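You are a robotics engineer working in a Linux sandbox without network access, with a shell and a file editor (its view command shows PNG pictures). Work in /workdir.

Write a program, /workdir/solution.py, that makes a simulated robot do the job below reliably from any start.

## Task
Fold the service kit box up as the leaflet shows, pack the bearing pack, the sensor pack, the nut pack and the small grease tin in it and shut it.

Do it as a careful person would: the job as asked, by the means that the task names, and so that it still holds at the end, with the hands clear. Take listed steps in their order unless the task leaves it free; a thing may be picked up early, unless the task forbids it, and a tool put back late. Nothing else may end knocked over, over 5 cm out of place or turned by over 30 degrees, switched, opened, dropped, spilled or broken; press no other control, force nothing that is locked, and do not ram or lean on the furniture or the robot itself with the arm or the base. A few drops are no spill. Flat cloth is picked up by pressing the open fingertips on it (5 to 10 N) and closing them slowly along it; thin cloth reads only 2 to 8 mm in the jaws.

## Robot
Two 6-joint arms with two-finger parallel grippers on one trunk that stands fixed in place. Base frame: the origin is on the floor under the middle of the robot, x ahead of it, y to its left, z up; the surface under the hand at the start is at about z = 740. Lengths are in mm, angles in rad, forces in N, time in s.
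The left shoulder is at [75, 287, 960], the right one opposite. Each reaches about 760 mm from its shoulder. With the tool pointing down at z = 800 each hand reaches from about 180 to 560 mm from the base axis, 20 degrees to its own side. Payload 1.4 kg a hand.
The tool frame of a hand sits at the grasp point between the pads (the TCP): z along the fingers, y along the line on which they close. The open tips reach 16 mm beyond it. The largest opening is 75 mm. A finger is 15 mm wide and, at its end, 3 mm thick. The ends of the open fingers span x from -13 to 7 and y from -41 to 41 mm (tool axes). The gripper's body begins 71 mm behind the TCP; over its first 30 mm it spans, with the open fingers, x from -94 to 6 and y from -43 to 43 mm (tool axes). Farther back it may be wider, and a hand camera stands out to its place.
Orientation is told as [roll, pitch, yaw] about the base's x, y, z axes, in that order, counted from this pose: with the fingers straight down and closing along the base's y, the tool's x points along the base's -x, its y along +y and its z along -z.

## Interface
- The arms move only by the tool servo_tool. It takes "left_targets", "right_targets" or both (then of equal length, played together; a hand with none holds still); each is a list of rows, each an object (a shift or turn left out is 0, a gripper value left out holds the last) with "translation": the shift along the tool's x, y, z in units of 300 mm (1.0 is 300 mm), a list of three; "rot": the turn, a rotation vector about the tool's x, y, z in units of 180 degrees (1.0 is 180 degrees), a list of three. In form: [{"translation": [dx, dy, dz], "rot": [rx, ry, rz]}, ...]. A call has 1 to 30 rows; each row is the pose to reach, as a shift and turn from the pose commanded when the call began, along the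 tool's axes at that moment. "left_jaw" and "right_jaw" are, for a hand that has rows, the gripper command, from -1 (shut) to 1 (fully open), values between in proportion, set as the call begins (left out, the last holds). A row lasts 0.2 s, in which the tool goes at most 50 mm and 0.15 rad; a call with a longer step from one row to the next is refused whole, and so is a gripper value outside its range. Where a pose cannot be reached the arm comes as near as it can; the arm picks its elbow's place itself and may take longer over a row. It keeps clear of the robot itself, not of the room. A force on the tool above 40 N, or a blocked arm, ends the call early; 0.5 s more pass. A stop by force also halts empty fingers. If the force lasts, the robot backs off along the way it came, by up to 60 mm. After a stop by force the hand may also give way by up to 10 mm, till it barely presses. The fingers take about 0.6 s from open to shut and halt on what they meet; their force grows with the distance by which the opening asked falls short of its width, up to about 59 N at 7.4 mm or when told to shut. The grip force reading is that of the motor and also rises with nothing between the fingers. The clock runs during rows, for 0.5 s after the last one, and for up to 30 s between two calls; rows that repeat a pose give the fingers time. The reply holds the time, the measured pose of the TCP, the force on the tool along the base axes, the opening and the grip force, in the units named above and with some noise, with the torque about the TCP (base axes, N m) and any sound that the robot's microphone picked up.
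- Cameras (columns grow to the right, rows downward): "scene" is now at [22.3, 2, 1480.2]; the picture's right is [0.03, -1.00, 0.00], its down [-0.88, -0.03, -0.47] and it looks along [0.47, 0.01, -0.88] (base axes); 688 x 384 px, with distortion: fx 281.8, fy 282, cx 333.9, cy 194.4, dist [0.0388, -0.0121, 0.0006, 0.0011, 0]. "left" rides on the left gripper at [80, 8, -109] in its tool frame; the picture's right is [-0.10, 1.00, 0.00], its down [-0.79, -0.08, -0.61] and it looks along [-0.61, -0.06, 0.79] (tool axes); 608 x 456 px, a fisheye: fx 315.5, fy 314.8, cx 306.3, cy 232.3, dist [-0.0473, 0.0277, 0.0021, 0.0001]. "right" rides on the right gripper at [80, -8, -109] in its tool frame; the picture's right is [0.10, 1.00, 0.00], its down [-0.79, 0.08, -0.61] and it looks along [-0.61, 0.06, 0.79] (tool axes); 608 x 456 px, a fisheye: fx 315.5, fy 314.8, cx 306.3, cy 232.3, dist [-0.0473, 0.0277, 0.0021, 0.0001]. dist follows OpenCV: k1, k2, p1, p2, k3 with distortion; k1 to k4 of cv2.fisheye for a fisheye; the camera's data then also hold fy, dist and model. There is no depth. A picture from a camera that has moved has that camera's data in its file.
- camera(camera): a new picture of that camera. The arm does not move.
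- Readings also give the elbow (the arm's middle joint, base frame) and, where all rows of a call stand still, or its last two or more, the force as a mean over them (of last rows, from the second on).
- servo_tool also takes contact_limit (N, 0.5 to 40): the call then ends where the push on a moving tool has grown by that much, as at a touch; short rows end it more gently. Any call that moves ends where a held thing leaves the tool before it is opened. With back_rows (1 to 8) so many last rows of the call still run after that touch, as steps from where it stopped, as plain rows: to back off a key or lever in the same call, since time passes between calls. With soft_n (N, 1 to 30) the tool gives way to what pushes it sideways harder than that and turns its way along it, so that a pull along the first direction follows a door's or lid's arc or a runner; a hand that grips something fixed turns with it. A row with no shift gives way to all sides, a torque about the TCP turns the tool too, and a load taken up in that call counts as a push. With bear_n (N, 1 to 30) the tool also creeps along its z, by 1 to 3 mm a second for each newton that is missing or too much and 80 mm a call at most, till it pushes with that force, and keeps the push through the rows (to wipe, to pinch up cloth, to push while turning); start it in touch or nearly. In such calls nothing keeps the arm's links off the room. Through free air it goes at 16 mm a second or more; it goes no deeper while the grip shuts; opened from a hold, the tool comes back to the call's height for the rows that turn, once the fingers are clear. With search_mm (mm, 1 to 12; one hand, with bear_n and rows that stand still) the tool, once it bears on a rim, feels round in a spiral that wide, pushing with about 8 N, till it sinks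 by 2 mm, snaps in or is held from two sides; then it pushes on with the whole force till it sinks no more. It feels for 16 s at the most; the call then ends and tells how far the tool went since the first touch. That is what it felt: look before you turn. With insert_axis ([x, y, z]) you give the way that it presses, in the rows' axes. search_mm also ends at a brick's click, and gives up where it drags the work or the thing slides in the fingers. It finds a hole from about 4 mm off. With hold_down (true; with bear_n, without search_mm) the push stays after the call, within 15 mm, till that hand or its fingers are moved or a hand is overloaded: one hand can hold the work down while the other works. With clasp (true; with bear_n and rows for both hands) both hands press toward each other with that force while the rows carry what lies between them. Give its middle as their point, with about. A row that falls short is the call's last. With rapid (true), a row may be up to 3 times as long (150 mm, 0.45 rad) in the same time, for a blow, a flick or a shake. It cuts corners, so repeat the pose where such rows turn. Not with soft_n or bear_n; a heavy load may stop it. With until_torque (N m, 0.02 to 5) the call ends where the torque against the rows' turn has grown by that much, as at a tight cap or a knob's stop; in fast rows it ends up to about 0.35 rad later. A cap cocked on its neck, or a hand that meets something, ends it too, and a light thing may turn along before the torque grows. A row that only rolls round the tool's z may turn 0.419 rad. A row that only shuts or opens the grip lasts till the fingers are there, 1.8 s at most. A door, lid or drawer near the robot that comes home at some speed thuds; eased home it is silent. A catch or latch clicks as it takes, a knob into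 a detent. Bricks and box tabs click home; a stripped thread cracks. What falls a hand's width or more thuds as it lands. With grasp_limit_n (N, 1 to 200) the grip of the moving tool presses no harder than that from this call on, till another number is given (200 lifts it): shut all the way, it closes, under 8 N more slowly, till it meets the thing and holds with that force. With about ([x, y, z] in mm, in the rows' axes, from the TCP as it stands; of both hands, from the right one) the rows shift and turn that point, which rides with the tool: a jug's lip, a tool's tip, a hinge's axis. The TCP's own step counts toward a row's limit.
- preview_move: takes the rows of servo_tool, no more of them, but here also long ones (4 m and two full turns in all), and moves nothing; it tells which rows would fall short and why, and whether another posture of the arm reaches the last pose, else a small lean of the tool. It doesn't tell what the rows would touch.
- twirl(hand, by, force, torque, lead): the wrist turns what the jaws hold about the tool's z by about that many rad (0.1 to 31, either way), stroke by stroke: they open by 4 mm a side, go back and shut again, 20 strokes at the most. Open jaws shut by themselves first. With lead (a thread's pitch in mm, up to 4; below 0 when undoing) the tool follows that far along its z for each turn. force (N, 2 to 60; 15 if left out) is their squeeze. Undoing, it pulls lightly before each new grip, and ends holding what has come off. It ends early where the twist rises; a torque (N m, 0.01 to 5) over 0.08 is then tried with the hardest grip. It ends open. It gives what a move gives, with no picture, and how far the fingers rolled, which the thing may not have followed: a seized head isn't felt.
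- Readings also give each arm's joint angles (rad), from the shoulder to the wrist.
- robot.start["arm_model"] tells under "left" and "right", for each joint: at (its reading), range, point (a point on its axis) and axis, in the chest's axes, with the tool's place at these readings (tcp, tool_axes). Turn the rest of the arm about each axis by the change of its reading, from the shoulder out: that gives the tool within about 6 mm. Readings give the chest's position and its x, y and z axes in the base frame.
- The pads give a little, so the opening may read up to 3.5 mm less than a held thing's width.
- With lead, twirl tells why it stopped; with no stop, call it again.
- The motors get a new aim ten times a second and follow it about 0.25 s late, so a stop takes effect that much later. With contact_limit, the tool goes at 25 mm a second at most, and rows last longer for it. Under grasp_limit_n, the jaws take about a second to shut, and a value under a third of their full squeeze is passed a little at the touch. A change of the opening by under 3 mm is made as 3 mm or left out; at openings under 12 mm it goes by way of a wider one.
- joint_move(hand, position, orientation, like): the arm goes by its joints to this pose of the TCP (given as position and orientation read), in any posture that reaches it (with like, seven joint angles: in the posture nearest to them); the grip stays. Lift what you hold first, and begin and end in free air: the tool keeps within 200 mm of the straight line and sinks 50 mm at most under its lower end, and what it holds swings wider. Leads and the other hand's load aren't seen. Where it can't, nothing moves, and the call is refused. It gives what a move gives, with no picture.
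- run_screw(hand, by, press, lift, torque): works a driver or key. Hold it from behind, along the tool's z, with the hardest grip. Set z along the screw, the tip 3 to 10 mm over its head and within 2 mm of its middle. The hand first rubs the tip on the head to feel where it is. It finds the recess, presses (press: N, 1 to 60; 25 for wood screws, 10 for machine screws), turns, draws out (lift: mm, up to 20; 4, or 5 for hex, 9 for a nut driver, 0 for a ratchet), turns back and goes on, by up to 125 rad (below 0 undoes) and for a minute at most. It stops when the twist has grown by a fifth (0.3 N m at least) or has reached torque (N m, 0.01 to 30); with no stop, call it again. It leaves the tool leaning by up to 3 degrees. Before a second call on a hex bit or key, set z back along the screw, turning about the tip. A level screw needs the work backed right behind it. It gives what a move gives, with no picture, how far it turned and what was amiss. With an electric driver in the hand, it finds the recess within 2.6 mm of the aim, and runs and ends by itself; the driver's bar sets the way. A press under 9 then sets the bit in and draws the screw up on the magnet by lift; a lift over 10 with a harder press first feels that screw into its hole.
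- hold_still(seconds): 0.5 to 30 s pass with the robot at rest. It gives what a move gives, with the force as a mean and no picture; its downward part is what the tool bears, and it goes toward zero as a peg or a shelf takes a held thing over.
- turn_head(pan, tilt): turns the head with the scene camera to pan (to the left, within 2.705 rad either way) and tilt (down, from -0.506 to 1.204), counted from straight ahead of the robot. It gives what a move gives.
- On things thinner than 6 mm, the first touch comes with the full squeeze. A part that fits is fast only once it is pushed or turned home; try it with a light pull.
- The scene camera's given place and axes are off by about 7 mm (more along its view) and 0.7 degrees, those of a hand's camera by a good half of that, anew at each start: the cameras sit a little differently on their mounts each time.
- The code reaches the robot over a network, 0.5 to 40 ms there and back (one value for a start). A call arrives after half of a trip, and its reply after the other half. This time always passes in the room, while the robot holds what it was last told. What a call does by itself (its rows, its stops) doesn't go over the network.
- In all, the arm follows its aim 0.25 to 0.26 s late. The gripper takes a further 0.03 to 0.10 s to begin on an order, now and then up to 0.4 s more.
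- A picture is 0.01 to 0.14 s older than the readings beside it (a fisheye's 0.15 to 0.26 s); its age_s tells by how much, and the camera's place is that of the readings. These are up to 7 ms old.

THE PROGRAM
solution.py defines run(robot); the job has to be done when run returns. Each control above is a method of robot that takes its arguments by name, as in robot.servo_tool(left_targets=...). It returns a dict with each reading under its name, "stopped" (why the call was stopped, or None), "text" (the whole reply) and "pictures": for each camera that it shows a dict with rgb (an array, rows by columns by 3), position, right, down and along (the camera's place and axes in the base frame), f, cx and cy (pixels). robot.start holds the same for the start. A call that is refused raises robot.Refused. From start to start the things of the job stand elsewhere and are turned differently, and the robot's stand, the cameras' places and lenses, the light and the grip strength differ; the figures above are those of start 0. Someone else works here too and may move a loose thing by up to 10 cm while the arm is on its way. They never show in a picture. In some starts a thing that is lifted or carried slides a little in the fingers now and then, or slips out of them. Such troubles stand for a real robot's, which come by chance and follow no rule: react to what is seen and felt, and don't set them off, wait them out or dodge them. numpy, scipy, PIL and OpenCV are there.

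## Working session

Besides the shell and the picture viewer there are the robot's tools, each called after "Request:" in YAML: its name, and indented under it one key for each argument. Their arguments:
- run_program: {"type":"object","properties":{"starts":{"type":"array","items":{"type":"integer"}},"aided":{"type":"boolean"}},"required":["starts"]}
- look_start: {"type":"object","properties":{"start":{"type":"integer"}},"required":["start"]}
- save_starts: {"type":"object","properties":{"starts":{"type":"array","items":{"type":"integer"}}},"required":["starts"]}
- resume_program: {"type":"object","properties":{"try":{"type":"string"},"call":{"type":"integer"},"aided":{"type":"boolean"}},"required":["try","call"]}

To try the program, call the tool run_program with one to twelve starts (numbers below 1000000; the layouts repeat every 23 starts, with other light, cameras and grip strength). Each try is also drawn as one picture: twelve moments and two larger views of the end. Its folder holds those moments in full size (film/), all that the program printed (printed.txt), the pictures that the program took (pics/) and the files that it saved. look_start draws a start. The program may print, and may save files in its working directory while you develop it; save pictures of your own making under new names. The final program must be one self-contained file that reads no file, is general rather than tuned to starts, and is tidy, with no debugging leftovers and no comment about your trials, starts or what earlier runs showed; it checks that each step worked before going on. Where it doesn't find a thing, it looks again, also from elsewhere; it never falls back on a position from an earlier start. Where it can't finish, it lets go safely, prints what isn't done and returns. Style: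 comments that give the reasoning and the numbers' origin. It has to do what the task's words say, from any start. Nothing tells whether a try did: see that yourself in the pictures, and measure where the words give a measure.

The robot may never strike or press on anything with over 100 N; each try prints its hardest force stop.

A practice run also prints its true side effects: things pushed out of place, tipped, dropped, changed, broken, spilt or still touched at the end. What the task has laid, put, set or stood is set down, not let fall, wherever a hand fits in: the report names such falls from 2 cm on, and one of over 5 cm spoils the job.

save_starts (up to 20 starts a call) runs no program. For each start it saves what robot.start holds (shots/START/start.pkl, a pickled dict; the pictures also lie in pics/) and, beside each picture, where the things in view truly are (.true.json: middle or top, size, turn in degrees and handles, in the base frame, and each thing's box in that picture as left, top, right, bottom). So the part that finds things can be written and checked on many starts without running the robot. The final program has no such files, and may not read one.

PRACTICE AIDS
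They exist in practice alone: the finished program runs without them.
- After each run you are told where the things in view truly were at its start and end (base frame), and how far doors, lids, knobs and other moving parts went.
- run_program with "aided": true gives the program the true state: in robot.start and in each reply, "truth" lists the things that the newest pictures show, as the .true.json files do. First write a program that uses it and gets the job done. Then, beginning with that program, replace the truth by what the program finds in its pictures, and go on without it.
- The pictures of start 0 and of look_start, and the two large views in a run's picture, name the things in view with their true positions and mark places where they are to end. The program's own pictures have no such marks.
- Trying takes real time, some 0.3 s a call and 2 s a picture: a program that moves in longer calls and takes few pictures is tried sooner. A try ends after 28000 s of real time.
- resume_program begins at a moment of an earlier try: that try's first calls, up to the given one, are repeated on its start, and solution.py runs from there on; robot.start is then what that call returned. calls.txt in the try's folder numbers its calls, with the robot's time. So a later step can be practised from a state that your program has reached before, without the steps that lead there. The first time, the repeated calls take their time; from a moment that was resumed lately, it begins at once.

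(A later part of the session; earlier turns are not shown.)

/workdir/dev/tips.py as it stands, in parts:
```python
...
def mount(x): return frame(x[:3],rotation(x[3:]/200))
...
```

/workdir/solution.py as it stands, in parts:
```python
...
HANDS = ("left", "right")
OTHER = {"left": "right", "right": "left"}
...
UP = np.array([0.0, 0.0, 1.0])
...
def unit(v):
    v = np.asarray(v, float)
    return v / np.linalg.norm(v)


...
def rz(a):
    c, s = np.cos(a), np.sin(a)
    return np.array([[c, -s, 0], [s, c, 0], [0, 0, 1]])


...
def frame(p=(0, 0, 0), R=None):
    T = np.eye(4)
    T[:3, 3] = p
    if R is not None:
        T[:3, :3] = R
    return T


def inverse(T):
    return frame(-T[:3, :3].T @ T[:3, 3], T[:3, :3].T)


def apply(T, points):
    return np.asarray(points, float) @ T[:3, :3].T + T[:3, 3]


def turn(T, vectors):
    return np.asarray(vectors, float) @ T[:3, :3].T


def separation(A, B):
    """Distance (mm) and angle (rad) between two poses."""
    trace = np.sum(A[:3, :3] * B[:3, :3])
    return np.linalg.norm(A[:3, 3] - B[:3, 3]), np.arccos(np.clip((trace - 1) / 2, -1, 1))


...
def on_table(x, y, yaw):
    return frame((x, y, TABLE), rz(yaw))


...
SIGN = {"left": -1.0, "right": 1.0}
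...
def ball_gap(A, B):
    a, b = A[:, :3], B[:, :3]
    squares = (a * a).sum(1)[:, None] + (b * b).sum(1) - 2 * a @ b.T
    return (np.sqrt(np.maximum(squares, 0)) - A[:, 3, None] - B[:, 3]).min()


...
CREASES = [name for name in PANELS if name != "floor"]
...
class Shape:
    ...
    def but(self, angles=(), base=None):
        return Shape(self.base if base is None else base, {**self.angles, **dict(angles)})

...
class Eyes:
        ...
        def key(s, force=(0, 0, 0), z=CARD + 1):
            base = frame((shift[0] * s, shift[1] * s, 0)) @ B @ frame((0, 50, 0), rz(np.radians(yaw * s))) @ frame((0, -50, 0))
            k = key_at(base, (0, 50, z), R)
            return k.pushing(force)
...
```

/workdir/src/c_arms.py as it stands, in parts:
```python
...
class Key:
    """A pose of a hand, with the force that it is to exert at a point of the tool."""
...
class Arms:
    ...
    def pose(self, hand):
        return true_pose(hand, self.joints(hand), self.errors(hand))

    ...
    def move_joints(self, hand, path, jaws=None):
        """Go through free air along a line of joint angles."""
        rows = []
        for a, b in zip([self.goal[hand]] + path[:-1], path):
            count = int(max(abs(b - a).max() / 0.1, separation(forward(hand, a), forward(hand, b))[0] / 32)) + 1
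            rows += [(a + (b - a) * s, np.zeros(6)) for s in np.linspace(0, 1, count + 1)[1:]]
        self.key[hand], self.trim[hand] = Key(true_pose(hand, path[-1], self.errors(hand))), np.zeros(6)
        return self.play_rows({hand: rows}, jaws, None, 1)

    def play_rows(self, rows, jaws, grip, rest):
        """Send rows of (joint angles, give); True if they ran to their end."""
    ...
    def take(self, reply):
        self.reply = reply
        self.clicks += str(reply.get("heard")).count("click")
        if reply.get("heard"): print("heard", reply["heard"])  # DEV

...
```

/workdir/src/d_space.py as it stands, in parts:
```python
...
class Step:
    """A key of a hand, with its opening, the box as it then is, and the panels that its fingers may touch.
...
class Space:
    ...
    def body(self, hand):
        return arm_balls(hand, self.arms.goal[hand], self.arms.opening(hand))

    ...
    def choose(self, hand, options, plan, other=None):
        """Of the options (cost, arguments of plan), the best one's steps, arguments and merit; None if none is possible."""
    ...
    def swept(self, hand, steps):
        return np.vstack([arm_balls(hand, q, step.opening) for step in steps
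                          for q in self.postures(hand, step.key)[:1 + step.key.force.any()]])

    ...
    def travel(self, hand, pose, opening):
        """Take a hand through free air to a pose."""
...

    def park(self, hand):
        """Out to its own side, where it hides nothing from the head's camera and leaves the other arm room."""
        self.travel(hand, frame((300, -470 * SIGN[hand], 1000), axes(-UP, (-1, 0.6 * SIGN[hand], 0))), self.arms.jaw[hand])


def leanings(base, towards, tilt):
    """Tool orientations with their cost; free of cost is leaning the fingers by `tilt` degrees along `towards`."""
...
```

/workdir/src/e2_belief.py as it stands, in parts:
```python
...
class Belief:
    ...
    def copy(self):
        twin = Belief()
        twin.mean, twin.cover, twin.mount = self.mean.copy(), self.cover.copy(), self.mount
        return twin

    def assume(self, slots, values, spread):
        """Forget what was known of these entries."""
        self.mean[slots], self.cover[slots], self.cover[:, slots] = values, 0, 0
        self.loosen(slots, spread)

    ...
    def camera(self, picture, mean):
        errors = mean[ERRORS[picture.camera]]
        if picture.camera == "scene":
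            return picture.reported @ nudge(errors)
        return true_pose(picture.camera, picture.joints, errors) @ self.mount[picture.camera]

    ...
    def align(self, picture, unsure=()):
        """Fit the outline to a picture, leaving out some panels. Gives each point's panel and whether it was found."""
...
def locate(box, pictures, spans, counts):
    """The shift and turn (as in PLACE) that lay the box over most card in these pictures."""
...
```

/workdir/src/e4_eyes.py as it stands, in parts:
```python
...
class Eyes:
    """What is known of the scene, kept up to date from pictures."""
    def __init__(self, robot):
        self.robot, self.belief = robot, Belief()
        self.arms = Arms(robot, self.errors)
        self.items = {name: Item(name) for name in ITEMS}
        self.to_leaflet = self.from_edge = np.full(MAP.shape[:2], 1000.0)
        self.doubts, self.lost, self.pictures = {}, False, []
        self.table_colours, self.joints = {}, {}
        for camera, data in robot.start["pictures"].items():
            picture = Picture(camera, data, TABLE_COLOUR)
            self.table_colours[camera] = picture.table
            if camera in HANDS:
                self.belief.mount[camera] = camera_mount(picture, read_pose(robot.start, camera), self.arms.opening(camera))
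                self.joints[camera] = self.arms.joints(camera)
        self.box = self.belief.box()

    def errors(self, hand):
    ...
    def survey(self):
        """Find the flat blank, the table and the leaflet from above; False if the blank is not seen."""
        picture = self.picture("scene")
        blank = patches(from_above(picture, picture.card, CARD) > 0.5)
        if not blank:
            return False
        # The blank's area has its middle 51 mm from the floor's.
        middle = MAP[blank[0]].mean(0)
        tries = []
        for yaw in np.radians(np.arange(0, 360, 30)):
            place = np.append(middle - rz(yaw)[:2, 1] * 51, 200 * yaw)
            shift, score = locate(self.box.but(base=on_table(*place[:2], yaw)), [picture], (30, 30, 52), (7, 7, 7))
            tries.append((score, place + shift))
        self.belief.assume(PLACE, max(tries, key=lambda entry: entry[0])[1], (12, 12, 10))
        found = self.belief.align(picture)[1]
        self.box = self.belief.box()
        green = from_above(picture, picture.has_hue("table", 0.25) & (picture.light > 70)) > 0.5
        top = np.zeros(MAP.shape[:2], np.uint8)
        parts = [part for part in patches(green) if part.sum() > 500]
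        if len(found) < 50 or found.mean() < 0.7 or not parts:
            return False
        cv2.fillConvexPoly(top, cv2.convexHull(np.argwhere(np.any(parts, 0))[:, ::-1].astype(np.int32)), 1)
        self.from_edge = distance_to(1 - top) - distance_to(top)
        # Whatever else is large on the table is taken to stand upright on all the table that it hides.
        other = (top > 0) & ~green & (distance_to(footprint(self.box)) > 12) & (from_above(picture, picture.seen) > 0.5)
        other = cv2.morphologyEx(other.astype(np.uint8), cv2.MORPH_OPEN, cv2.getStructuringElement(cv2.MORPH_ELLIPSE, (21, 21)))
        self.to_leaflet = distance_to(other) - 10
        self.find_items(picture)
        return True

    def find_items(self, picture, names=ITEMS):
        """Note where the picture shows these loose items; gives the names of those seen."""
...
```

```bash
cd /workdir; python3 - <<'E'
s=open('src/e4_eyes.py').read()
a=s.index("        tries = []\n");b=s.index("        self.box = self.belief.box()\n        green")
s=s[:a]+'''        tries, fits = [], []
        for yaw in np.radians(np.arange(0, 360, 30)):
            place = np.append(middle - rz(yaw)[:2, 1] * 51, 200 * yaw)
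            shift, score = locate(self.box.but(base=on_table(*place[:2], yaw)), [picture], (30, 30, 52), (7, 7, 7))
            tries.append((score, place + shift))
        # Turned end for end the blank covers nearly the same area: its outline decides.
        for _, place in sorted(tries, key=lambda entry: -entry[0])[:4]:
            belief = self.belief.copy()
            belief.assume(PLACE, place, (8, 8, 8))
            found = belief.align(picture)[1]
            fits.append((found.mean() if len(found) > 60 else 0, belief))
        share, belief = max(fits, key=lambda entry: entry[0])
        if share < 0.85:
            return False
        self.belief, picture.pose = belief, belief.camera(picture, belief.mean)
'''+s[b:]
s=s.replace("if len(found) < 50 or found.mean() < 0.7 or not parts:","if not parts:")
s=s.replace("        self.find_items(picture)\n        return True","        self.find_items(picture)\n        return True")
open('src/e4_eyes.py','w').write(s)
s=open('src/d_space.py').read()
s=s.replace('''    def park(self, hand):''','''    def view(self, hand, target, wanted):
        """Bring a hand's camera to look at a point along about this direction; False if it cannot."""
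        lens, now = self.eyes.belief.mount[hand][:3, 3], self.arms.pose(hand)
        gaze = unit((-0.35, 0, 0.94))          # in the tool's frame: just above the fingers in the picture

        def plan(R, distance):
            return [Step(Key(frame(target - R @ (lens + distance * gaze), R)), 75, self.eyes.box)]

        options = [(np.degrees(np.arccos(np.clip(R @ gaze @ unit(wanted), -1, 1))) / 1.5 + 4 * separation(now, frame(R=R))[1] + (distance - 290) / 12,
                    (R, distance)) for _, R in leanings(np.eye(4), UP, 0) for distance in (290, 370, 470)]
        choice = self.choose(hand, options, plan)
        if choice is not None:
            self.make_room(hand, choice[0])
            self.travel(hand, choice[0][0].key.pose, 75)
        return choice is not None

    def make_room(self, hand, steps):
        if ball_gap(self.swept(hand, steps[::2] + steps[-1:]), self.body(OTHER[hand])) < 40:
            self.park(OTHER[hand])

    def park(self, hand):''')
open('src/d_space.py','w').write(s)
s=open('src/c_arms.py').read()
s=s.replace("return self.play_rows({hand: rows}, jaws, None, 1)","return self.play_rows({hand: rows}, jaws, None, 2)")
open('src/c_arms.py','w').write(s)
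E
cat > dev/probe.py <<'E'


import pickle, time
np.set_printoptions(precision=1, suppress=True, linewidth=190)
NAMES = {"left side": "side-", "right side": "side+", "left front ear": "front ear-", "right front ear": "front ear+", "left back ear": "back ear-",
         "right back ear": "back ear+", "front wall": "front", "wall top": "top", "inner wall": "inner", "back wall": "back", "lid": "lid", "lid flap": "flap",
         "left lid wing": "wing-", "right lid wing": "wing+"}
SHORT = {n: "".join(w[0] for w in n.rstrip("+-").split()) + n[len(n.rstrip("+-")):] for n in CREASES}
SHORT["flap"] = "fl"; VERBOSE = []; TRUTH = {}; FRESH = {}


class Spy:
    """Passes calls on, keeps the truth of aided runs and logs pictures."""
    def __init__(self, robot):
        self.robot, self.start, self.Refused, self.n, self.last = robot, robot.start, robot.Refused, 0, robot.start
        self.keep(robot.start)
        pickle.dump(dict(robot.start), open("start.pkl", "wb"))
    def keep(self, r):
        for t in r.get("truth", []): TRUTH[NAMES.get(t["name"].replace("service kit box ", ""), t["name"])] = t
        FRESH.clear(); FRESH.update({NAMES.get(t["name"].replace("service kit box ", ""), t["name"]): t for t in r.get("truth", [])})
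        if "left_position" in r: self.last = r
    def __getattr__(self, name):
        def call(**k):
            r = getattr(self.robot, name)(**k); self.n += 1; self.keep(r); return r
        return call


def true_box():
    t = TRUTH.get("service kit box")
    return t and np.array([*t["centre"][:2], t["yaw"]])


_picture = Eyes.picture
def picture(self, camera):
    before = pickle.dumps((self.belief.mean, self.belief.cover, self.belief.mount, self.doubts, self.joints, len(self.pictures)))
    p = _picture(self, camera); self.count = getattr(self, "count", 0) + 1
    data = dict(p.data, rgb=cv2.imencode(".png", p.data["rgb"])[1])
    with open("log.pkl", "ab") as f: pickle.dump((camera, data, {k: v for k, v in self.arms.reply.items() if k != "pictures"}, dict(TRUTH), set(FRESH), before), f)
    return p
Eyes.picture = picture
_glance = Eyes.glance
def glance(self, camera):
    doubts = list(self.doubts); T0 = inverse(self.box.base) @ self.arms.pose(camera) if camera in HANDS else None
    p = _glance(self, camera); f = self.last[1]; m = self.belief.mean[PLACE]; t = true_box()
    o = f"  #{self.count} {camera[0]} {self.arms.reply['time_s']:.0f}s {f.sum()}/{len(f)}{' LOST' * self.lost}"
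    if T0 is not None: o += f" d{(inverse(self.box.base) @ self.arms.pose(camera) - T0)[:3, 3]}"
    if t is not None: o += f" e[{m[0] - t[0]:.0f} {m[1] - t[1]:.0f} {(np.degrees(m[2] / 200) - t[2] + 180) % 360 - 180:.0f}]"
    o += "".join(f" {SHORT[n]}={self.box.angles[n]:.0f}{'?' * (n in self.doubts)}" + (f"({FRESH[n]['now']:.0f})" if n in FRESH else "") for n in CREASES
                 if n in doubts or n in self.doubts or (n in FRESH and abs(FRESH[n]["now"] - self.box.angles[n]) > 6))
    print(o); return p
Eyes.glance = glance
def note(self, tag, hand=None):
    o = f"{tag} {self.arms.reply['time_s']:.0f}s call {self.robot.n} " + " ".join(f"{SHORT[n]}={FRESH[n]['now']:.0f}" for n in CREASES if n in FRESH and abs(FRESH[n]["now"] - self.box.angles[n]) > 4)
    if hand:
        B = inverse(self.box.base);k = self.arms.key[hand];r = self.arms.reply
        o += f" | {hand[0]} {apply(B @ self.arms.pose(hand), k.point)} want {apply(B @ k.pose, k.point)} F {turn(B, r[hand + '_contact_force'])} w {r[hand + '_opening']} {r[hand + '_gripper_force']}"
    print(o)
Eyes.note = note
E
cat > dev/exp.py <<'E'
def run(robot):
    robot = Spy(robot)
    eyes = Eyes(robot); arms = eyes.arms; space = Space(arms, eyes)
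    arms.take(robot.turn_head(pan=0.12, tilt=1.1))
    for hand in HANDS: space.park(hand)
    print("survey", eyes.survey(), eyes.belief.mean[PLACE], true_box())
    for hand in HANDS:
        for wanted in ((0.4, 0, -1), (-0.3, 0.5 * SIGN[hand], -1)):
            if space.view(hand, apply(eyes.box.base, (0, 0, 0)), wanted): eyes.glance(hand)
        space.park(hand)
    p = eyes.glance("scene"); eyes.find_items(p)
    print([(n[:3], i.pose is not None and round(np.linalg.norm(i.pose[:2, 3] - TRUTH[n]["centre"][:2]))) for n, i in eyes.items.items()])
E
cat > dev/mk.sh <<'E'
cd /workdir; cat src/[a-z]*.py dev/probe.py dev/exp.py > solution.py
E
sh dev/mk.sh; ls src; python3 -c "exec(open('solution.py').read())"
```

```text
a_geom.py
b_box.py
c_arms.py
d_space.py
e1_picture.py
e2_belief.py
e3_things.py
e4_eyes.py
f_fold.py
```

Request:
run_program:
  starts: [2,3,7,10,12,13,15,16,17,18,20,22]
  aided: true

```text
start 2: the program ran to its end; ended at 31 s after 15 calls; force stops 0; side effects: none; picture: runs/062_start2/film.png
truly, at the start (base frame, mm): service kit box middle [472.0, 182.0, 741.0], turned -32.0 degrees; bearing pack middle [637.0, -164.0, 749.0], turned -4.0 degrees; service kit box inside top [473.0, 183.0, 743.0], turned -32.0 degrees; sensor pack middle [464.0, -260.0, 749.0], turned 78.0 degrees; nut pack middle [406.0, -94.0, 749.0], turned 171.0 degrees; small grease tin middle [497.0, -92.0, 749.0], turned 0.0 degrees; service kit box left front ear middle [318.0, 156.0, 741.0], turned to -0.0 degrees (shut 90.0, open 0.0); service kit box inner wall middle [388.0, 46.0, 741.0], turned to -0.0 degrees (shut 90.0, open 0.0); service kit box wall top middle [403.0, 70.0, 741.0], turned to -0.0 degrees (shut 90.0, open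 0.0); service kit box front wall middle [418.0, 94.0, 741.0], turned to -0.0 degrees (shut 90.0, open 0.0); service kit box left side middle [372.0, 243.0, 741.0], turned to 0.0 degrees (shut 90.0, open 0.0); service kit box right front ear middle [518.0, 33.0, 741.0], turned to -0.0 degrees (shut 90.0, open 0.0); service kit box left back ear middle [425.0, 330.0, 741.0], turned to 0.0 degrees (shut 90.0, open 0.0); service kit box right side middle [572.0, 120.0, 741.0], turned to 0.0 degrees (shut 90.0, open 0.0); service kit box back wall middle [525.0, 269.0, 741.0], turned to -0.0 degrees (shut 90.0, open 0.0); service kit box right back ear middle [625.0, 207.0, 741.0], turned to 0.0 degrees (shut 90.0, open 0.0)
truly, at the end (base frame, mm): service kit box middle [472.0, 182.0, 741.0], turned -32.0 degrees; bearing pack middle [637.0, -164.0, 749.0], turned -4.0 degrees; service kit box inside top [473.0, 183.0, 743.0], turned -32.0 degrees; sensor pack middle [464.0, -260.0, 749.0], turned 78.0 degrees; nut pack middle [406.0, -94.0, 749.0], turned 171.0 degrees; small grease tin middle [497.0, -92.0, 749.0], turned 0.0 degrees; service kit box left back ear middle [425.0, 330.0, 741.0], turned to 0.0 degrees (shut 90.0, open 0.0); service kit box left lid wing middle [487.0, 410.0, 741.0], turned to 0.0 degrees (shut 90.0, open 0.0); service kit box left side middle [372.0, 243.0, 741.0], turned to 0.0 degrees (shut 90.0, open 0.0); service kit box lid middle [576.0, 351.0, 741.0], turned to 0.0 degrees (shut 90.0, open 0.0); service kit box back wall middle [525.0, 269.0, 741.0], turned to -0.0 degrees (shut 90.0, open 0.0); service kit box left front ear middle [318.0, 156.0, 741.0], turned to -0.0 degrees (shut 90.0, open 0.0); service kit box lid flap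 middle [624.0, 430.0, 741.0], turned to 0.0 degrees (shut 90.0, open 0.0)
truly, parts that move: service kit box left front ear turns from 90 (shut) to 0 (open) degrees: -0 at the start, -0 to -0 on the way, -0 at the end; service kit box inner wall turns from 90 (shut) to 0 (open) degrees: -0 at the start, -0 to -0 on the way, -0 at the end; service kit box wall top turns from 90 (shut) to 0 (open) degrees: -0 at the start, -0 to -0 on the way, -0 at the end; service kit box front wall turns from 90 (shut) to 0 (open) degrees: -0 at the start, -0 to -0 on the way, -0 at the end; service kit box left side turns from 90 (shut) to 0 (open) degrees: 0 at the start, 0 to 0 on the way, 0 at the end; service kit box right front ear turns from 90 (shut) to 0 (open) degrees: -0 at the start, -0 to -0 on the way, -0 at the end; service kit box left back ear turns from 90 (shut) to 0 (open) degrees: 0 at the start, 0 to 0 on the way, 0 at the end; service kit box right side turns from 90 (shut) to 0 (open) degrees: 0 at the start, 0 to 0 on the way, 0 at the end
survey True [ 470.7  173.3 1146.1] [472. 182. -32.]
  #2 l 12s 124/126 d[ 4.8 -2.9  6.4] e[1 -7 0]
  #3 l 15s 111/111 d[ 0.6 -3.  -1.6] e[1 -6 0]
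  #4 r 24s 135/146 d[ 4.9 -0.5  9.1] e[2 -4 0]
  #5 r 26s 153/164 d[ 0.2 -0.3  2.3] e[2 -4 0]
  #6 s 31s 205/208 e[2 -4 0]
[('bea', 5), ('sen', 4), ('nut', 3), ('sma', 4)]

start 3: the program ran to its end; ended at 35 s after 15 calls; force stops 0; side effects: none; picture: runs/062_start3/film.png
truly, at the start (base frame, mm): service kit box middle [486.0, 263.0, 741.0], turned -24.0 degrees; bearing pack middle [651.0, -109.0, 749.0], turned 101.0 degrees; service kit box inside top [486.0, 265.0, 743.0], turned -24.0 degrees; sensor pack middle [559.0, -204.0, 749.0], turned 7.0 degrees; nut pack middle [579.0, -5.0, 749.0], turned 26.0 degrees; small grease tin middle [674.0, 45.0, 749.0], turned 93.0 degrees; service kit box left front ear middle [337.0, 218.0, 741.0], turned to -0.0 degrees (shut 90.0, open 0.0); service kit box left side middle [379.0, 311.0, 741.0], turned to 0.0 degrees (shut 90.0, open 0.0); service kit box front wall middle [444.0, 170.0, 741.0], turned to -0.0 degrees (shut 90.0, open 0.0); service kit box wall top middle [432.0, 144.0, 741.0], turned to -0.0 degrees (shut 90.0, open 0.0); service kit box inner wall middle [420.0, 118.0, 741.0], turned to -0.0 degrees (shut 90.0, open 0.0); service kit box left back ear middle [421.0, 404.0, 741.0], turned to 0.0 degrees (shut 90.0, open 0.0); service kit box back wall middle [528.0, 357.0, 741.0], turned to -0.0 degrees (shut 90.0, open 0.0); service kit box right front ear middle [550.0, 122.0, 741.0], turned to -0.0 degrees (shut 90.0, open 0.0); service kit box right side middle [593.0, 215.0, 741.0], turned to 0.0 degrees (shut 90.0, open 0.0); service kit box left lid wing middle [471.0, 492.0, 741.0], turned to 0.0 degrees (shut 90.0, open 0.0)
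truly, at the end (base frame, mm): service kit box middle [486.0, 263.0, 741.0], turned -24.0 degrees; bearing pack middle [651.0, -109.0, 749.0], turned 101.0 degrees; service kit box inside top [486.0, 265.0, 743.0], turned -24.0 degrees; sensor pack middle [559.0, -204.0, 749.0], turned 7.0 degrees; nut pack middle [579.0, -5.0, 749.0], turned 26.0 degrees; small grease tin middle [674.0, 45.0, 749.0], turned 93.0 degrees; service kit box left back ear middle [421.0, 404.0, 741.0], turned to 0.0 degrees (shut 90.0, open 0.0); service kit box left lid wing middle [471.0, 492.0, 741.0], turned to 0.0 degrees (shut 90.0, open 0.0); service kit box left side middle [379.0, 311.0, 741.0], turned to 0.0 degrees (shut 90.0, open 0.0); service kit box back wall middle [528.0, 357.0, 741.0], turned to -0.0 degrees (shut 90.0, open 0.0); service kit box left front ear middle [337.0, 218.0, 741.0], turned to -0.0 degrees (shut 90.0, open 0.0); service kit box lid middle [567.0, 445.0, 741.0], turned to 0.0 degrees (shut 90.0, open 0.0); service kit box lid flap middle [605.0, 529.0, 741.0], turned to 0.0 degrees (shut 90.0, open 0.0); service kit box front wall middle [444.0, 170.0, 741.0], turned to -0.0 degrees (shut 90.0, open 0.0); service kit box wall top middle [432.0, 144.0, 741.0], turned to -0.0 degrees (shut 90.0, open 0.0); service kit box right lid wing middle [666.0, 404.0, 741.0], turned to 0.0 degrees (shut 90.0, open 0.0)
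truly, parts that move: service kit box left front ear turns from 90 (shut) to 0 (open) degrees: -0 at the start, -0 to -0 on the way, -0 at the end; service kit box left side turns from 90 (shut) to 0 (open) degrees: 0 at the start, 0 to 0 on the way, 0 at the end; service kit box front wall turns from 90 (shut) to 0 (open) degrees: -0 at the start, -0 to -0 on the way, -0 at the end; service kit box wall top turns from 90 (shut) to 0 (open) degrees: -0 at the start, -0 to -0 on the way, -0 at the end; service kit box inner wall turns from 90 (shut) to 0 (open) degrees: -0 at the start, -0 to -0 on the way, -0 at the end; service kit box left back ear turns from 90 (shut) to 0 (open) degrees: 0 at the start, 0 to 0 on the way, 0 at the end; service kit box back wall turns from 90 (shut) to 0 (open) degrees: -0 at the start, -0 to -0 on the way, -0 at the end; service kit box right front ear turns from 90 (shut) to 0 (open) degrees: -0 at the start, -0 to -0 on the way, -0 at the end
survey True [ 471.1  258.5 1172.8] [486. 263. -24.]
  #2 l 10s 103/107 d[-11.8  -6.5   4.7] e[-11 -4 -0]
  #3 l 15s 94/96 d[ 1.8 -2.1  1.8] e[-11 -3 -0]
  #4 r 27s 139/147 d[  1.4 -12.2  -2.3] e[-12 -2 -0]
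  #5 r 29s 159/168 d[-1.1 -0.6  3.1] e[-12 -2 -0]
  #6 s 35s 197/202 e[-12 -2 -0]
[('bea', 12), ('sen', 12), ('nut', 12), ('sma', 12)]

start 7: the program ran to its end; ended at 34 s after 15 calls; force stops 0; side effects: none; picture: runs/062_start7/film.png
truly, at the start (base frame, mm): service kit box middle [470.0, 299.0, 741.0], turned 151.0 degrees; bearing pack middle [414.0, -43.0, 749.0], turned 100.0 degrees; service kit box inside top [470.0, 298.0, 743.0], turned 151.0 degrees; sensor pack middle [543.0, -199.0, 749.0], turned 92.0 degrees; nut pack middle [719.0, -43.0, 749.0], turned -148.0 degrees; small grease tin middle [559.0, -50.0, 749.0], turned 99.0 degrees; service kit box right lid wing middle [278.0, 175.0, 741.0], turned to 0.0 degrees (shut 90.0, open 0.0); service kit box lid flap middle [327.0, 45.0, 741.0], turned to 0.0 degrees (shut 90.0, open 0.0); service kit box lid middle [373.0, 126.0, 741.0], turned to -0.0 degrees (shut 90.0, open 0.0); service kit box right back ear middle [319.0, 268.0, 741.0], turned to 0.0 degrees (shut 90.0, open 0.0); service kit box back wall middle [420.0, 210.0, 741.0], turned to -0.0 degrees (shut 90.0, open 0.0); service kit box left lid wing middle [464.0, 71.0, 741.0], turned to 0.0 degrees (shut 90.0, open 0.0); service kit box right side middle [368.0, 357.0, 741.0], turned to 0.0 degrees (shut 90.0, open 0.0); service kit box left back ear middle [522.0, 153.0, 741.0], turned to 0.0 degrees (shut 90.0, open 0.0); service kit box left side middle [573.0, 242.0, 741.0], turned to -0.0 degrees (shut 90.0, open 0.0); service kit box right front ear middle [419.0, 446.0, 741.0], turned to -0.0 degrees (shut 90.0, open 0.0)
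truly, at the end (base frame, mm): service kit box middle [470.0, 299.0, 741.0], turned 151.0 degrees; bearing pack middle [414.0, -43.0, 749.0], turned 100.0 degrees; service kit box inside top [470.0, 298.0, 743.0], turned 151.0 degrees; sensor pack middle [543.0, -199.0, 749.0], turned 92.0 degrees; nut pack middle [719.0, -43.0, 749.0], turned -148.0 degrees; small grease tin middle [559.0, -50.0, 749.0], turned 99.0 degrees; service kit box right front ear middle [419.0, 446.0, 741.0], turned to -0.0 degrees (shut 90.0, open 0.0); service kit box right side middle [368.0, 357.0, 741.0], turned to 0.0 degrees (shut 90.0, open 0.0); service kit box right back ear middle [319.0, 268.0, 741.0], turned to 0.0 degrees (shut 90.0, open 0.0); service kit box front wall middle [521.0, 388.0, 741.0], turned to -0.0 degrees (shut 90.0, open 0.0); service kit box wall top middle [535.0, 414.0, 741.0], turned to -0.0 degrees (shut 90.0, open 0.0); service kit box inner wall middle [549.0, 438.0, 741.0], turned to -0.0 degrees (shut 90.0, open 0.0); service kit box back wall middle [420.0, 210.0, 741.0], turned to -0.0 degrees (shut 90.0, open 0.0); service kit box right lid wing middle [278.0, 175.0, 741.0], turned to 0.0 degrees (shut 90.0, open 0.0); service kit box lid middle [373.0, 126.0, 741.0], turned to -0.0 degrees (shut 90.0, open 0.0); service kit box left front ear middle [623.0, 331.0, 741.0], turned to -0.0 degrees (shut 90.0, open 0.0)
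truly, parts that move: service kit box right lid wing turns from 90 (shut) to 0 (open) degrees: 0 at the start, 0 to 0 on the way, 0 at the end; service kit box lid flap turns from 90 (shut) to 0 (open) degrees: 0 at the start, 0 to 0 on the way, 0 at the end; service kit box lid turns from 90 (shut) to 0 (open) degrees: -0 at the start, -0 to -0 on the way, -0 at the end; service kit box right back ear turns from 90 (shut) to 0 (open) degrees: 0 at the start, 0 to 0 on the way, 0 at the end; service kit box back wall turns from 90 (shut) to 0 (open) degrees: -0 at the start, -0 to -0 on the way, -0 at the end; service kit box left lid wing turns from 90 (shut) to 0 (open) degrees: 0 at the start, 0 to 0 on the way, 0 at the end; service kit box right side turns from 90 (shut) to 0 (open) degrees: 0 at the start, 0 to 0 on the way, 0 at the end; service kit box left back ear turns from 90 (shut) to 0 (open) degrees: 0 at the start, 0 to 0 on the way, 0 at the end
survey True [469.9 311.5 526.5] [470. 299. 151.]
  #2 l 11s 115/116 d[ 7.8 -9.9  8. ] e[2 9 -0]
  #3 l 17s 112/115 d[-0.1 -0.2 -0.7] e[1 9 -0]
  #4 r 26s 151/154 d[15.9 -9.6 20.7] e[4 8 -0]
  #5 r 29s 167/173 d[ 0.5 -1.5  0.2] e[3 8 -0]
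  #6 s 34s 200/203 e[4 8 -0]
[('bea', 7), ('sen', 9), ('nut', 7), ('sma', 9)]

start 10: the program ran to its end; ended at 34 s after 15 calls; force stops 0; side effects: none; picture: runs/062_start10/film.png
truly, at the start (base frame, mm): service kit box middle [504.0, 282.0, 741.0], turned 2.0 degrees; bearing pack middle [522.0, -9.0, 749.0], turned 102.0 degrees; service kit box inside top [504.0, 284.0, 743.0], turned 2.0 degrees; sensor pack middle [513.0, -180.0, 749.0], turned 59.0 degrees; nut pack middle [393.0, -145.0, 749.0], turned -73.0 degrees; small grease tin middle [435.0, -71.0, 749.0], turned -180.0 degrees; service kit box left front ear middle [391.0, 176.0, 741.0], turned to -0.0 degrees (shut 90.0, open 0.0); service kit box left side middle [387.0, 278.0, 741.0], turned to 0.0 degrees (shut 90.0, open 0.0); service kit box front wall middle [508.0, 180.0, 741.0], turned to -0.0 degrees (shut 90.0, open 0.0); service kit box wall top middle [509.0, 151.0, 741.0], turned to -0.0 degrees (shut 90.0, open 0.0); service kit box inner wall middle [510.0, 123.0, 741.0], turned to -0.0 degrees (shut 90.0, open 0.0); service kit box left back ear middle [384.0, 380.0, 741.0], turned to 0.0 degrees (shut 90.0, open 0.0); service kit box back wall middle [501.0, 384.0, 741.0], turned to -0.0 degrees (shut 90.0, open 0.0); service kit box right front ear middle [625.0, 184.0, 741.0], turned to -0.0 degrees (shut 90.0, open 0.0); service kit box left lid wing middle [391.0, 481.0, 741.0], turned to 0.0 degrees (shut 90.0, open 0.0); service kit box right side middle [621.0, 287.0, 741.0], turned to 0.0 degrees (shut 90.0, open 0.0)
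truly, at the end (base frame, mm): service kit box middle [504.0, 282.0, 741.0], turned 2.0 degrees; bearing pack middle [522.0, -9.0, 749.0], turned 102.0 degrees; service kit box inside top [504.0, 284.0, 743.0], turned 2.0 degrees; sensor pack middle [513.0, -180.0, 749.0], turned 59.0 degrees; nut pack middle [393.0, -145.0, 749.0], turned -73.0 degrees; small grease tin middle [435.0, -71.0, 749.0], turned -180.0 degrees; service kit box left lid wing middle [391.0, 481.0, 741.0], turned to 0.0 degrees (shut 90.0, open 0.0); service kit box left back ear middle [384.0, 380.0, 741.0], turned to 0.0 degrees (shut 90.0, open 0.0); service kit box lid middle [497.0, 481.0, 741.0], turned to 0.0 degrees (shut 90.0, open 0.0); service kit box left side middle [387.0, 278.0, 741.0], turned to 0.0 degrees (shut 90.0, open 0.0); service kit box back wall middle [501.0, 384.0, 741.0], turned to -0.0 degrees (shut 90.0, open 0.0); service kit box lid flap middle [494.0, 574.0, 741.0], turned to 0.0 degrees (shut 90.0, open 0.0); service kit box left front ear middle [391.0, 176.0, 741.0], turned to -0.0 degrees (shut 90.0, open 0.0); service kit box right lid wing middle [603.0, 488.0, 741.0], turned to 0.0 degrees (shut 90.0, open 0.0); service kit box right back ear middle [618.0, 388.0, 741.0], turned to 0.0 degrees (shut 90.0, open 0.0); service kit box front wall middle [508.0, 180.0, 741.0], turned to -0.0 degrees (shut 90.0, open 0.0)
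truly, parts that move: service kit box left front ear turns from 90 (shut) to 0 (open) degrees: -0 at the start, -0 to -0 on the way, -0 at the end; service kit box left side turns from 90 (shut) to 0 (open) degrees: 0 at the start, 0 to 0 on the way, 0 at the end; service kit box front wall turns from 90 (shut) to 0 (open) degrees: -0 at the start, -0 to -0 on the way, -0 at the end; service kit box wall top turns from 90 (shut) to 0 (open) degrees: -0 at the start, -0 to -0 on the way, -0 at the end; service kit box inner wall turns from 90 (shut) to 0 (open) degrees: -0 at the start, -0 to -0 on the way, -0 at the end; service kit box left back ear turns from 90 (shut) to 0 (open) degrees: 0 at the start, 0 to 0 on the way, 0 at the end; service kit box back wall turns from 90 (shut) to 0 (open) degrees: -0 at the start, -0 to -0 on the way, -0 at the end; service kit box right front ear turns from 90 (shut) to 0 (open) degrees: -0 at the start, -0 to -0 on the way, -0 at the end
survey True [ 506.6  287.3 1262.4] [504. 282.   2.]
  #2 l 12s 148/149 d[3.  6.7 5.3] e[-1 2 -0]
  #3 l 17s 104/107 d[-0.4  0.1  0.6] e[-1 2 -0]
  #4 r 27s 133/136 d[-3.2  3.8  6.3] e[-0 2 -0]
  #5 r 29s 173/182 d[-0.4  0.2  3. ] e[-0 1 0]
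  #6 s 34s 205/209 e[0 1 0]
[('bea', 2), ('sen', 3), ('nut', 2), ('sma', 3)]

start 12: the program ran to its end; ended at 31 s after 15 calls; force stops 0; side effects: none; picture: runs/062_start12/film.png
truly, at the start (base frame, mm): service kit box middle [426.0, 207.0, 741.0], turned 10.0 degrees; bearing pack middle [314.0, -142.0, 749.0], turned -99.0 degrees; service kit box inside top [426.0, 208.0, 743.0], turned 10.0 degrees; sensor pack middle [428.0, -252.0, 749.0], turned -5.0 degrees; nut pack middle [494.0, -110.0, 749.0], turned 72.0 degrees; small grease tin middle [303.0, -262.0, 749.0], turned 134.0 degrees; service kit box left front ear middle [329.0, 85.0, 741.0], turned to -0.0 degrees (shut 90.0, open 0.0); service kit box left side middle [311.0, 186.0, 741.0], turned to 0.0 degrees (shut 90.0, open 0.0); service kit box front wall middle [444.0, 106.0, 741.0], turned to -0.0 degrees (shut 90.0, open 0.0); service kit box wall top middle [449.0, 77.0, 741.0], turned to -0.0 degrees (shut 90.0, open 0.0); service kit box inner wall middle [454.0, 49.0, 741.0], turned to -0.0 degrees (shut 90.0, open 0.0); service kit box left back ear middle [293.0, 286.0, 741.0], turned to 0.0 degrees (shut 90.0, open 0.0); service kit box back wall middle [408.0, 307.0, 741.0], turned to -0.0 degrees (shut 90.0, open 0.0); service kit box left lid wing middle [285.0, 387.0, 741.0], turned to 0.0 degrees (shut 90.0, open 0.0); service kit box right front ear middle [559.0, 126.0, 741.0], turned to -0.0 degrees (shut 90.0, open 0.0); service kit box right side middle [541.0, 227.0, 741.0], turned to 0.0 degrees (shut 90.0, open 0.0)
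truly, at the end (base frame, mm): service kit box middle [426.0, 207.0, 741.0], turned 10.0 degrees; bearing pack middle [314.0, -142.0, 749.0], turned -99.0 degrees; service kit box inside top [426.0, 208.0, 743.0], turned 10.0 degrees; sensor pack middle [428.0, -252.0, 749.0], turned -5.0 degrees; nut pack middle [494.0, -110.0, 749.0], turned 72.0 degrees; small grease tin middle [303.0, -262.0, 749.0], turned 134.0 degrees; service kit box lid flap middle [374.0, 494.0, 741.0], turned to 0.0 degrees (shut 90.0, open 0.0); service kit box left lid wing middle [285.0, 387.0, 741.0], turned to 0.0 degrees (shut 90.0, open 0.0); service kit box lid middle [391.0, 403.0, 741.0], turned to 0.0 degrees (shut 90.0, open 0.0); service kit box left back ear middle [293.0, 286.0, 741.0], turned to 0.0 degrees (shut 90.0, open 0.0); service kit box back wall middle [408.0, 307.0, 741.0], turned to -0.0 degrees (shut 90.0, open 0.0); service kit box right lid wing middle [495.0, 425.0, 741.0], turned to 0.0 degrees (shut 90.0, open 0.0); service kit box right back ear middle [523.0, 327.0, 741.0], turned to 0.0 degrees (shut 90.0, open 0.0); service kit box left side middle [311.0, 186.0, 741.0], turned to 0.0 degrees (shut 90.0, open 0.0); service kit box right side middle [541.0, 227.0, 741.0], turned to 0.0 degrees (shut 90.0, open 0.0)
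truly, parts that move: service kit box left front ear turns from 90 (shut) to 0 (open) degrees: -0 at the start, -0 to -0 on the way, -0 at the end; service kit box left side turns from 90 (shut) to 0 (open) degrees: 0 at the start, 0 to 0 on the way, 0 at the end; service kit box front wall turns from 90 (shut) to 0 (open) degrees: -0 at the start, -0 to -0 on the way, -0 at the end; service kit box wall top turns from 90 (shut) to 0 (open) degrees: -0 at the start, -0 to -0 on the way, -0 at the end; service kit box inner wall turns from 90 (shut) to 0 (open) degrees: -0 at the start, -0 to -0 on the way, -0 at the end; service kit box left back ear turns from 90 (shut) to 0 (open) degrees: 0 at the start, 0 to 0 on the way, 0 at the end; service kit box back wall turns from 90 (shut) to 0 (open) degrees: -0 at the start, -0 to -0 on the way, -0 at the end; service kit box left lid wing turns from 90 (shut) to 0 (open) degrees: 0 at the start, 0 to 0 on the way, 0 at the end
survey True [432.2 201.8  34.6] [426. 207.  10.]
  #2 l 12s 147/147 d[ 7.6 -3.1  8.6] e[8 -5 -0]
  #3 l 15s 125/142 d[ 0.8 -1.7  0.6] e[7 -5 -0]
  #4 r 24s 125/127 d[ 5.2  4.6 12.8] e[8 -5 -0]
  #5 r 26s 124/128 d[-1.2  0.2 -0.4] e[8 -5 -0]
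  #6 s 31s 204/208 e[9 -5 -0]
[('bea', 5), ('sen', False), ('nut', 3), ('sma', 3)]

start 13: the program ran to its end; ended at 31 s after 15 calls; force stops 0; side effects: none; picture: runs/062_start13/film.png
truly, at the start (base frame, mm): service kit box middle [494.0, 169.0, 741.0], turned 6.0 degrees; bearing pack middle [600.0, -197.0, 749.0], turned 53.0 degrees; service kit box inside top [494.0, 170.0, 743.0], turned 6.0 degrees; sensor pack middle [499.0, -220.0, 749.0], turned -80.0 degrees; nut pack middle [595.0, -112.0, 749.0], turned 157.0 degrees; small grease tin middle [395.0, -93.0, 749.0], turned 143.0 degrees; service kit box left side middle [377.0, 156.0, 741.0], turned to 0.0 degrees (shut 90.0, open 0.0); service kit box left front ear middle [388.0, 54.0, 741.0], turned to -0.0 degrees (shut 90.0, open 0.0); service kit box left back ear middle [367.0, 257.0, 741.0], turned to 0.0 degrees (shut 90.0, open 0.0); service kit box front wall middle [505.0, 67.0, 741.0], turned to -0.0 degrees (shut 90.0, open 0.0); service kit box wall top middle [508.0, 38.0, 741.0], turned to -0.0 degrees (shut 90.0, open 0.0); service kit box inner wall middle [511.0, 10.0, 741.0], turned to -0.0 degrees (shut 90.0, open 0.0); service kit box back wall middle [483.0, 270.0, 741.0], turned to -0.0 degrees (shut 90.0, open 0.0); service kit box left lid wing middle [366.0, 358.0, 741.0], turned to 0.0 degrees (shut 90.0, open 0.0); service kit box right side middle [610.0, 181.0, 741.0], turned to 0.0 degrees (shut 90.0, open 0.0); service kit box right front ear middle [621.0, 79.0, 741.0], turned to -0.0 degrees (shut 90.0, open 0.0)
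truly, at the end (base frame, mm): service kit box middle [494.0, 169.0, 741.0], turned 6.0 degrees; bearing pack middle [600.0, -197.0, 749.0], turned 53.0 degrees; service kit box inside top [494.0, 170.0, 743.0], turned 6.0 degrees; sensor pack middle [499.0, -220.0, 749.0], turned -80.0 degrees; nut pack middle [595.0, -112.0, 749.0], turned 157.0 degrees; small grease tin middle [395.0, -93.0, 749.0], turned 143.0 degrees; service kit box left lid wing middle [366.0, 358.0, 741.0], turned to 0.0 degrees (shut 90.0, open 0.0); service kit box lid flap middle [462.0, 459.0, 741.0], turned to 0.0 degrees (shut 90.0, open 0.0); service kit box lid middle [472.0, 367.0, 741.0], turned to 0.0 degrees (shut 90.0, open 0.0); service kit box left back ear middle [367.0, 257.0, 741.0], turned to 0.0 degrees (shut 90.0, open 0.0); service kit box back wall middle [483.0, 270.0, 741.0], turned to -0.0 degrees (shut 90.0, open 0.0); service kit box right lid wing middle [578.0, 381.0, 741.0], turned to 0.0 degrees (shut 90.0, open 0.0); service kit box left side middle [377.0, 156.0, 741.0], turned to 0.0 degrees (shut 90.0, open 0.0); service kit box right back ear middle [599.0, 282.0, 741.0], turned to 0.0 degrees (shut 90.0, open 0.0)
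truly, parts that move: service kit box left side turns from 90 (shut) to 0 (open) degrees: 0 at the start, 0 to 0 on the way, 0 at the end; service kit box left front ear turns from 90 (shut) to 0 (open) degrees: -0 at the start, -0 to -0 on the way, -0 at the end; service kit box left back ear turns from 90 (shut) to 0 (open) degrees: 0 at the start, 0 to 0 on the way, 0 at the end; service kit box front wall turns from 90 (shut) to 0 (open) degrees: -0 at the start, -0 to -0 on the way, -0 at the end; service kit box wall top turns from 90 (shut) to 0 (open) degrees: -0 at the start, -0 to -0 on the way, -0 at the end; service kit box inner wall turns from 90 (shut) to 0 (open) degrees: -0 at the start, -0 to -0 on the way, -0 at the end; service kit box back wall turns from 90 (shut) to 0 (open) degrees: -0 at the start, -0 to -0 on the way, -0 at the end; service kit box left lid wing turns from 90 (shut) to 0 (open) degrees: 0 at the start, 0 to 0 on the way, 0 at the end
survey True [487.5 180.   23.7] [494. 169.   6.]
  #2 l 11s 152/153 d[-3.9 14.1  4.9] e[-6 7 1]
  #3 l 15s 114/118 d[ 1.5 -0.9  1.1] e[-6 7 1]
  #4 r 23s 131/134 d[-5.5 11.1  9.6] e[-5 6 1]
  #5 r 26s 133/142 d[-0.  -0.4  3.3] e[-5 6 1]
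  #6 s 30s 205/211 e[-4 6 1]
[('bea', 12), ('sen', 9), ('nut', 11), ('sma', 8)]

start 15: the program ran to its end; ended at 46 s after 17 calls; force stops 0; side effects: none; picture: runs/062_start15/film.png
truly, at the start (base frame, mm): service kit box middle [555.0, 146.0, 741.0], turned 37.0 degrees; bearing pack middle [614.0, -122.0, 749.0], turned 105.0 degrees; service kit box inside top [554.0, 147.0, 743.0], turned 37.0 degrees; sensor pack middle [524.0, -108.0, 749.0], turned 12.0 degrees; nut pack middle [429.0, -121.0, 749.0], turned 7.0 degrees; small grease tin middle [369.0, -261.0, 749.0], turned -106.0 degrees; service kit box left back ear middle [400.0, 156.0, 741.0], turned to 0.0 degrees (shut 90.0, open 0.0); service kit box left lid wing middle [347.0, 243.0, 741.0], turned to 0.0 degrees (shut 90.0, open 0.0); service kit box left front ear middle [524.0, -7.0, 741.0], turned to -0.0 degrees (shut 90.0, open 0.0); service kit box left side middle [461.0, 75.0, 741.0], turned to 0.0 degrees (shut 90.0, open 0.0); service kit box back wall middle [493.0, 227.0, 741.0], turned to -0.0 degrees (shut 90.0, open 0.0); service kit box lid middle [434.0, 304.0, 741.0], turned to 0.0 degrees (shut 90.0, open 0.0); service kit box lid flap middle [378.0, 378.0, 741.0], turned to 0.0 degrees (shut 90.0, open 0.0); service kit box wall top middle [634.0, 41.0, 741.0], turned to -0.0 degrees (shut 90.0, open 0.0); service kit box inner wall middle [651.0, 19.0, 741.0], turned to -0.0 degrees (shut 90.0, open 0.0); service kit box front wall middle [617.0, 64.0, 741.0], turned to -0.0 degrees (shut 90.0, open 0.0)
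truly, at the end (base frame, mm): service kit box middle [555.0, 146.0, 741.0], turned 37.0 degrees; bearing pack middle [614.0, -122.0, 749.0], turned 105.0 degrees; service kit box inside top [554.0, 147.0, 743.0], turned 37.0 degrees; sensor pack middle [524.0, -108.0, 749.0], turned 12.0 degrees; nut pack middle [429.0, -121.0, 749.0], turned 7.0 degrees; small grease tin middle [369.0, -261.0, 749.0], turned -106.0 degrees; service kit box lid flap middle [378.0, 378.0, 741.0], turned to 0.0 degrees (shut 90.0, open 0.0); service kit box lid middle [434.0, 304.0, 741.0], turned to 0.0 degrees (shut 90.0, open 0.0); service kit box left lid wing middle [347.0, 243.0, 741.0], turned to 0.0 degrees (shut 90.0, open 0.0); service kit box right lid wing middle [517.0, 371.0, 741.0], turned to 0.0 degrees (shut 90.0, open 0.0); service kit box back wall middle [493.0, 227.0, 741.0], turned to -0.0 degrees (shut 90.0, open 0.0); service kit box left back ear middle [400.0, 156.0, 741.0], turned to 0.0 degrees (shut 90.0, open 0.0); service kit box right back ear middle [586.0, 298.0, 741.0], turned to 0.0 degrees (shut 90.0, open 0.0)
truly, parts that move: service kit box left back ear turns from 90 (shut) to 0 (open) degrees: 0 at the start, 0 to 0 on the way, 0 at the end; service kit box left lid wing turns from 90 (shut) to 0 (open) degrees: 0 at the start, 0 to 0 on the way, 0 at the end; service kit box left front ear turns from 90 (shut) to 0 (open) degrees: -0 at the start, -0 to -0 on the way, -0 at the end; service kit box left side turns from 90 (shut) to 0 (open) degrees: 0 at the start, 0 to 0 on the way, 0 at the end; service kit box back wall turns from 90 (shut) to 0 (open) degrees: -0 at the start, -0 to -0 on the way, -0 at the end; service kit box lid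 turns from 90 (shut) to 0 (open) degrees: 0 at the start, 0 to 0 on the way, 0 at the end; service kit box lid flap turns from 90 (shut) to 0 (open) degrees: 0 at the start, 0 to 0 on the way, 0 at the end; service kit box wall top turns from 90 (shut) to 0 (open) degrees: -0 at the start, -0 to -0 on the way, -0 at the end
survey True [565.3 150.1 130.4] [555. 146.  37.]
  #2 l 12s 141/143 d[11.8  0.6  4.8] e[6 3 1]
  #3 l 18s 124/127 d[ 2.  -0.1  0.8] e[5 3 1]
  #4 r 29s 114/115 d[ 5.7  1.  11.9] e[5 4 0]
  #5 r 37s 130/131 d[-0.1 -0.3 -1.6] e[5 4 1]
  #6 s 46s 201/207 e[6 4 1]
[('bea', 7), ('sen', 8), ('nut', 6), ('sma', 9)]

start 16: the program ran to its end; ended at 29 s after 15 calls; force stops 0; side effects: none; picture: runs/062_start16/film.png
truly, at the start (base frame, mm): service kit box middle [425.0, 211.0, 741.0], turned -14.0 degrees; bearing pack middle [505.0, -7.0, 749.0], turned -131.0 degrees; service kit box inside top [426.0, 213.0, 743.0], turned -14.0 degrees; sensor pack middle [410.0, -41.0, 749.0], turned 94.0 degrees; nut pack middle [402.0, -110.0, 749.0], turned -57.0 degrees; small grease tin middle [707.0, -70.0, 749.0], turned 0.0 degrees; service kit box left front ear middle [287.0, 139.0, 741.0], turned to -0.0 degrees (shut 90.0, open 0.0); service kit box left side middle [311.0, 239.0, 741.0], turned to -0.0 degrees (shut 90.0, open 0.0); service kit box front wall middle [401.0, 112.0, 741.0], turned to -0.0 degrees (shut 90.0, open 0.0); service kit box left back ear middle [335.0, 337.0, 741.0], turned to 0.0 degrees (shut 90.0, open 0.0); service kit box wall top middle [395.0, 84.0, 741.0], turned to -0.0 degrees (shut 90.0, open 0.0); service kit box inner wall middle [388.0, 56.0, 741.0], turned to -0.0 degrees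 (shut 90.0, open 0.0); service kit box back wall middle [449.0, 311.0, 741.0], turned to -0.0 degrees (shut 90.0, open 0.0); service kit box left lid wing middle [369.0, 433.0, 741.0], turned to 0.0 degrees (shut 90.0, open 0.0); service kit box right front ear middle [515.0, 84.0, 741.0], turned to -0.0 degrees (shut 90.0, open 0.0); service kit box right side middle [539.0, 184.0, 741.0], turned to 0.0 degrees (shut 90.0, open 0.0)
truly, at the end (base frame, mm): service kit box middle [425.0, 211.0, 741.0], turned -14.0 degrees; bearing pack middle [505.0, -7.0, 749.0], turned -131.0 degrees; service kit box inside top [426.0, 213.0, 743.0], turned -14.0 degrees; sensor pack middle [410.0, -41.0, 749.0], turned 94.0 degrees; nut pack middle [402.0, -110.0, 749.0], turned -57.0 degrees; small grease tin middle [707.0, -70.0, 749.0], turned 0.0 degrees; service kit box left lid wing middle [369.0, 433.0, 741.0], turned to 0.0 degrees (shut 90.0, open 0.0); service kit box left back ear middle [335.0, 337.0, 741.0], turned to 0.0 degrees (shut 90.0, open 0.0); service kit box lid middle [472.0, 405.0, 741.0], turned to 0.0 degrees (shut 90.0, open 0.0); service kit box lid flap middle [494.0, 495.0, 741.0], turned to 0.0 degrees (shut 90.0, open 0.0); service kit box back wall middle [449.0, 311.0, 741.0], turned to -0.0 degrees (shut 90.0, open 0.0); service kit box left side middle [311.0, 239.0, 741.0], turned to -0.0 degrees (shut 90.0, open 0.0); service kit box right lid wing middle [576.0, 383.0, 741.0], turned to 0.0 degrees (shut 90.0, open 0.0); service kit box right back ear middle [563.0, 283.0, 741.0], turned to 0.0 degrees (shut 90.0, open 0.0); service kit box left front ear middle [287.0, 139.0, 741.0], turned to -0.0 degrees (shut 90.0, open 0.0)
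truly, parts that move: service kit box left front ear turns from 90 (shut) to 0 (open) degrees: -0 at the start, -0 to -0 on the way, -0 at the end; service kit box left side turns from 90 (shut) to 0 (open) degrees: -0 at the start, -0 to -0 on the way, -0 at the end; service kit box front wall turns from 90 (shut) to 0 (open) degrees: -0 at the start, -0 to -0 on the way, -0 at the end; service kit box left back ear turns from 90 (shut) to 0 (open) degrees: 0 at the start, 0 to 0 on the way, 0 at the end; service kit box wall top turns from 90 (shut) to 0 (open) degrees: -0 at the start, -0 to -0 on the way, -0 at the end; service kit box inner wall turns from 90 (shut) to 0 (open) degrees: -0 at the start, -0 to -0 on the way, -0 at the end; service kit box back wall turns from 90 (shut) to 0 (open) degrees: -0 at the start, -0 to -0 on the way, -0 at the end; service kit box left lid wing turns from 90 (shut) to 0 (open) degrees: 0 at the start, 0 to 0 on the way, 0 at the end
survey True [431.1 207.7 -46.7] [425. 211. -14.]
  #2 l 10s 129/135 d[4.3 2.3 3.8] e[3 -4 1]
  #3 l 13s 111/114 d[ 3.6 -2.   3.2] e[1 -3 1]
  #4 r 22s 127/132 d[ 9.8 -7.  -0.9] e[-1 -2 1]
  #5 r 24s 132/138 d[-0.4  1.2  1.4] e[-1 -3 1]
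  #6 s 29s 205/210 e[-1 -3 1]
[('bea', 2), ('sen', 3), ('nut', 2), ('sma', 3)]

start 17: the program ran to its end; ended at 33 s after 15 calls; force stops 0; side effects: none; picture: runs/062_start17/film.png
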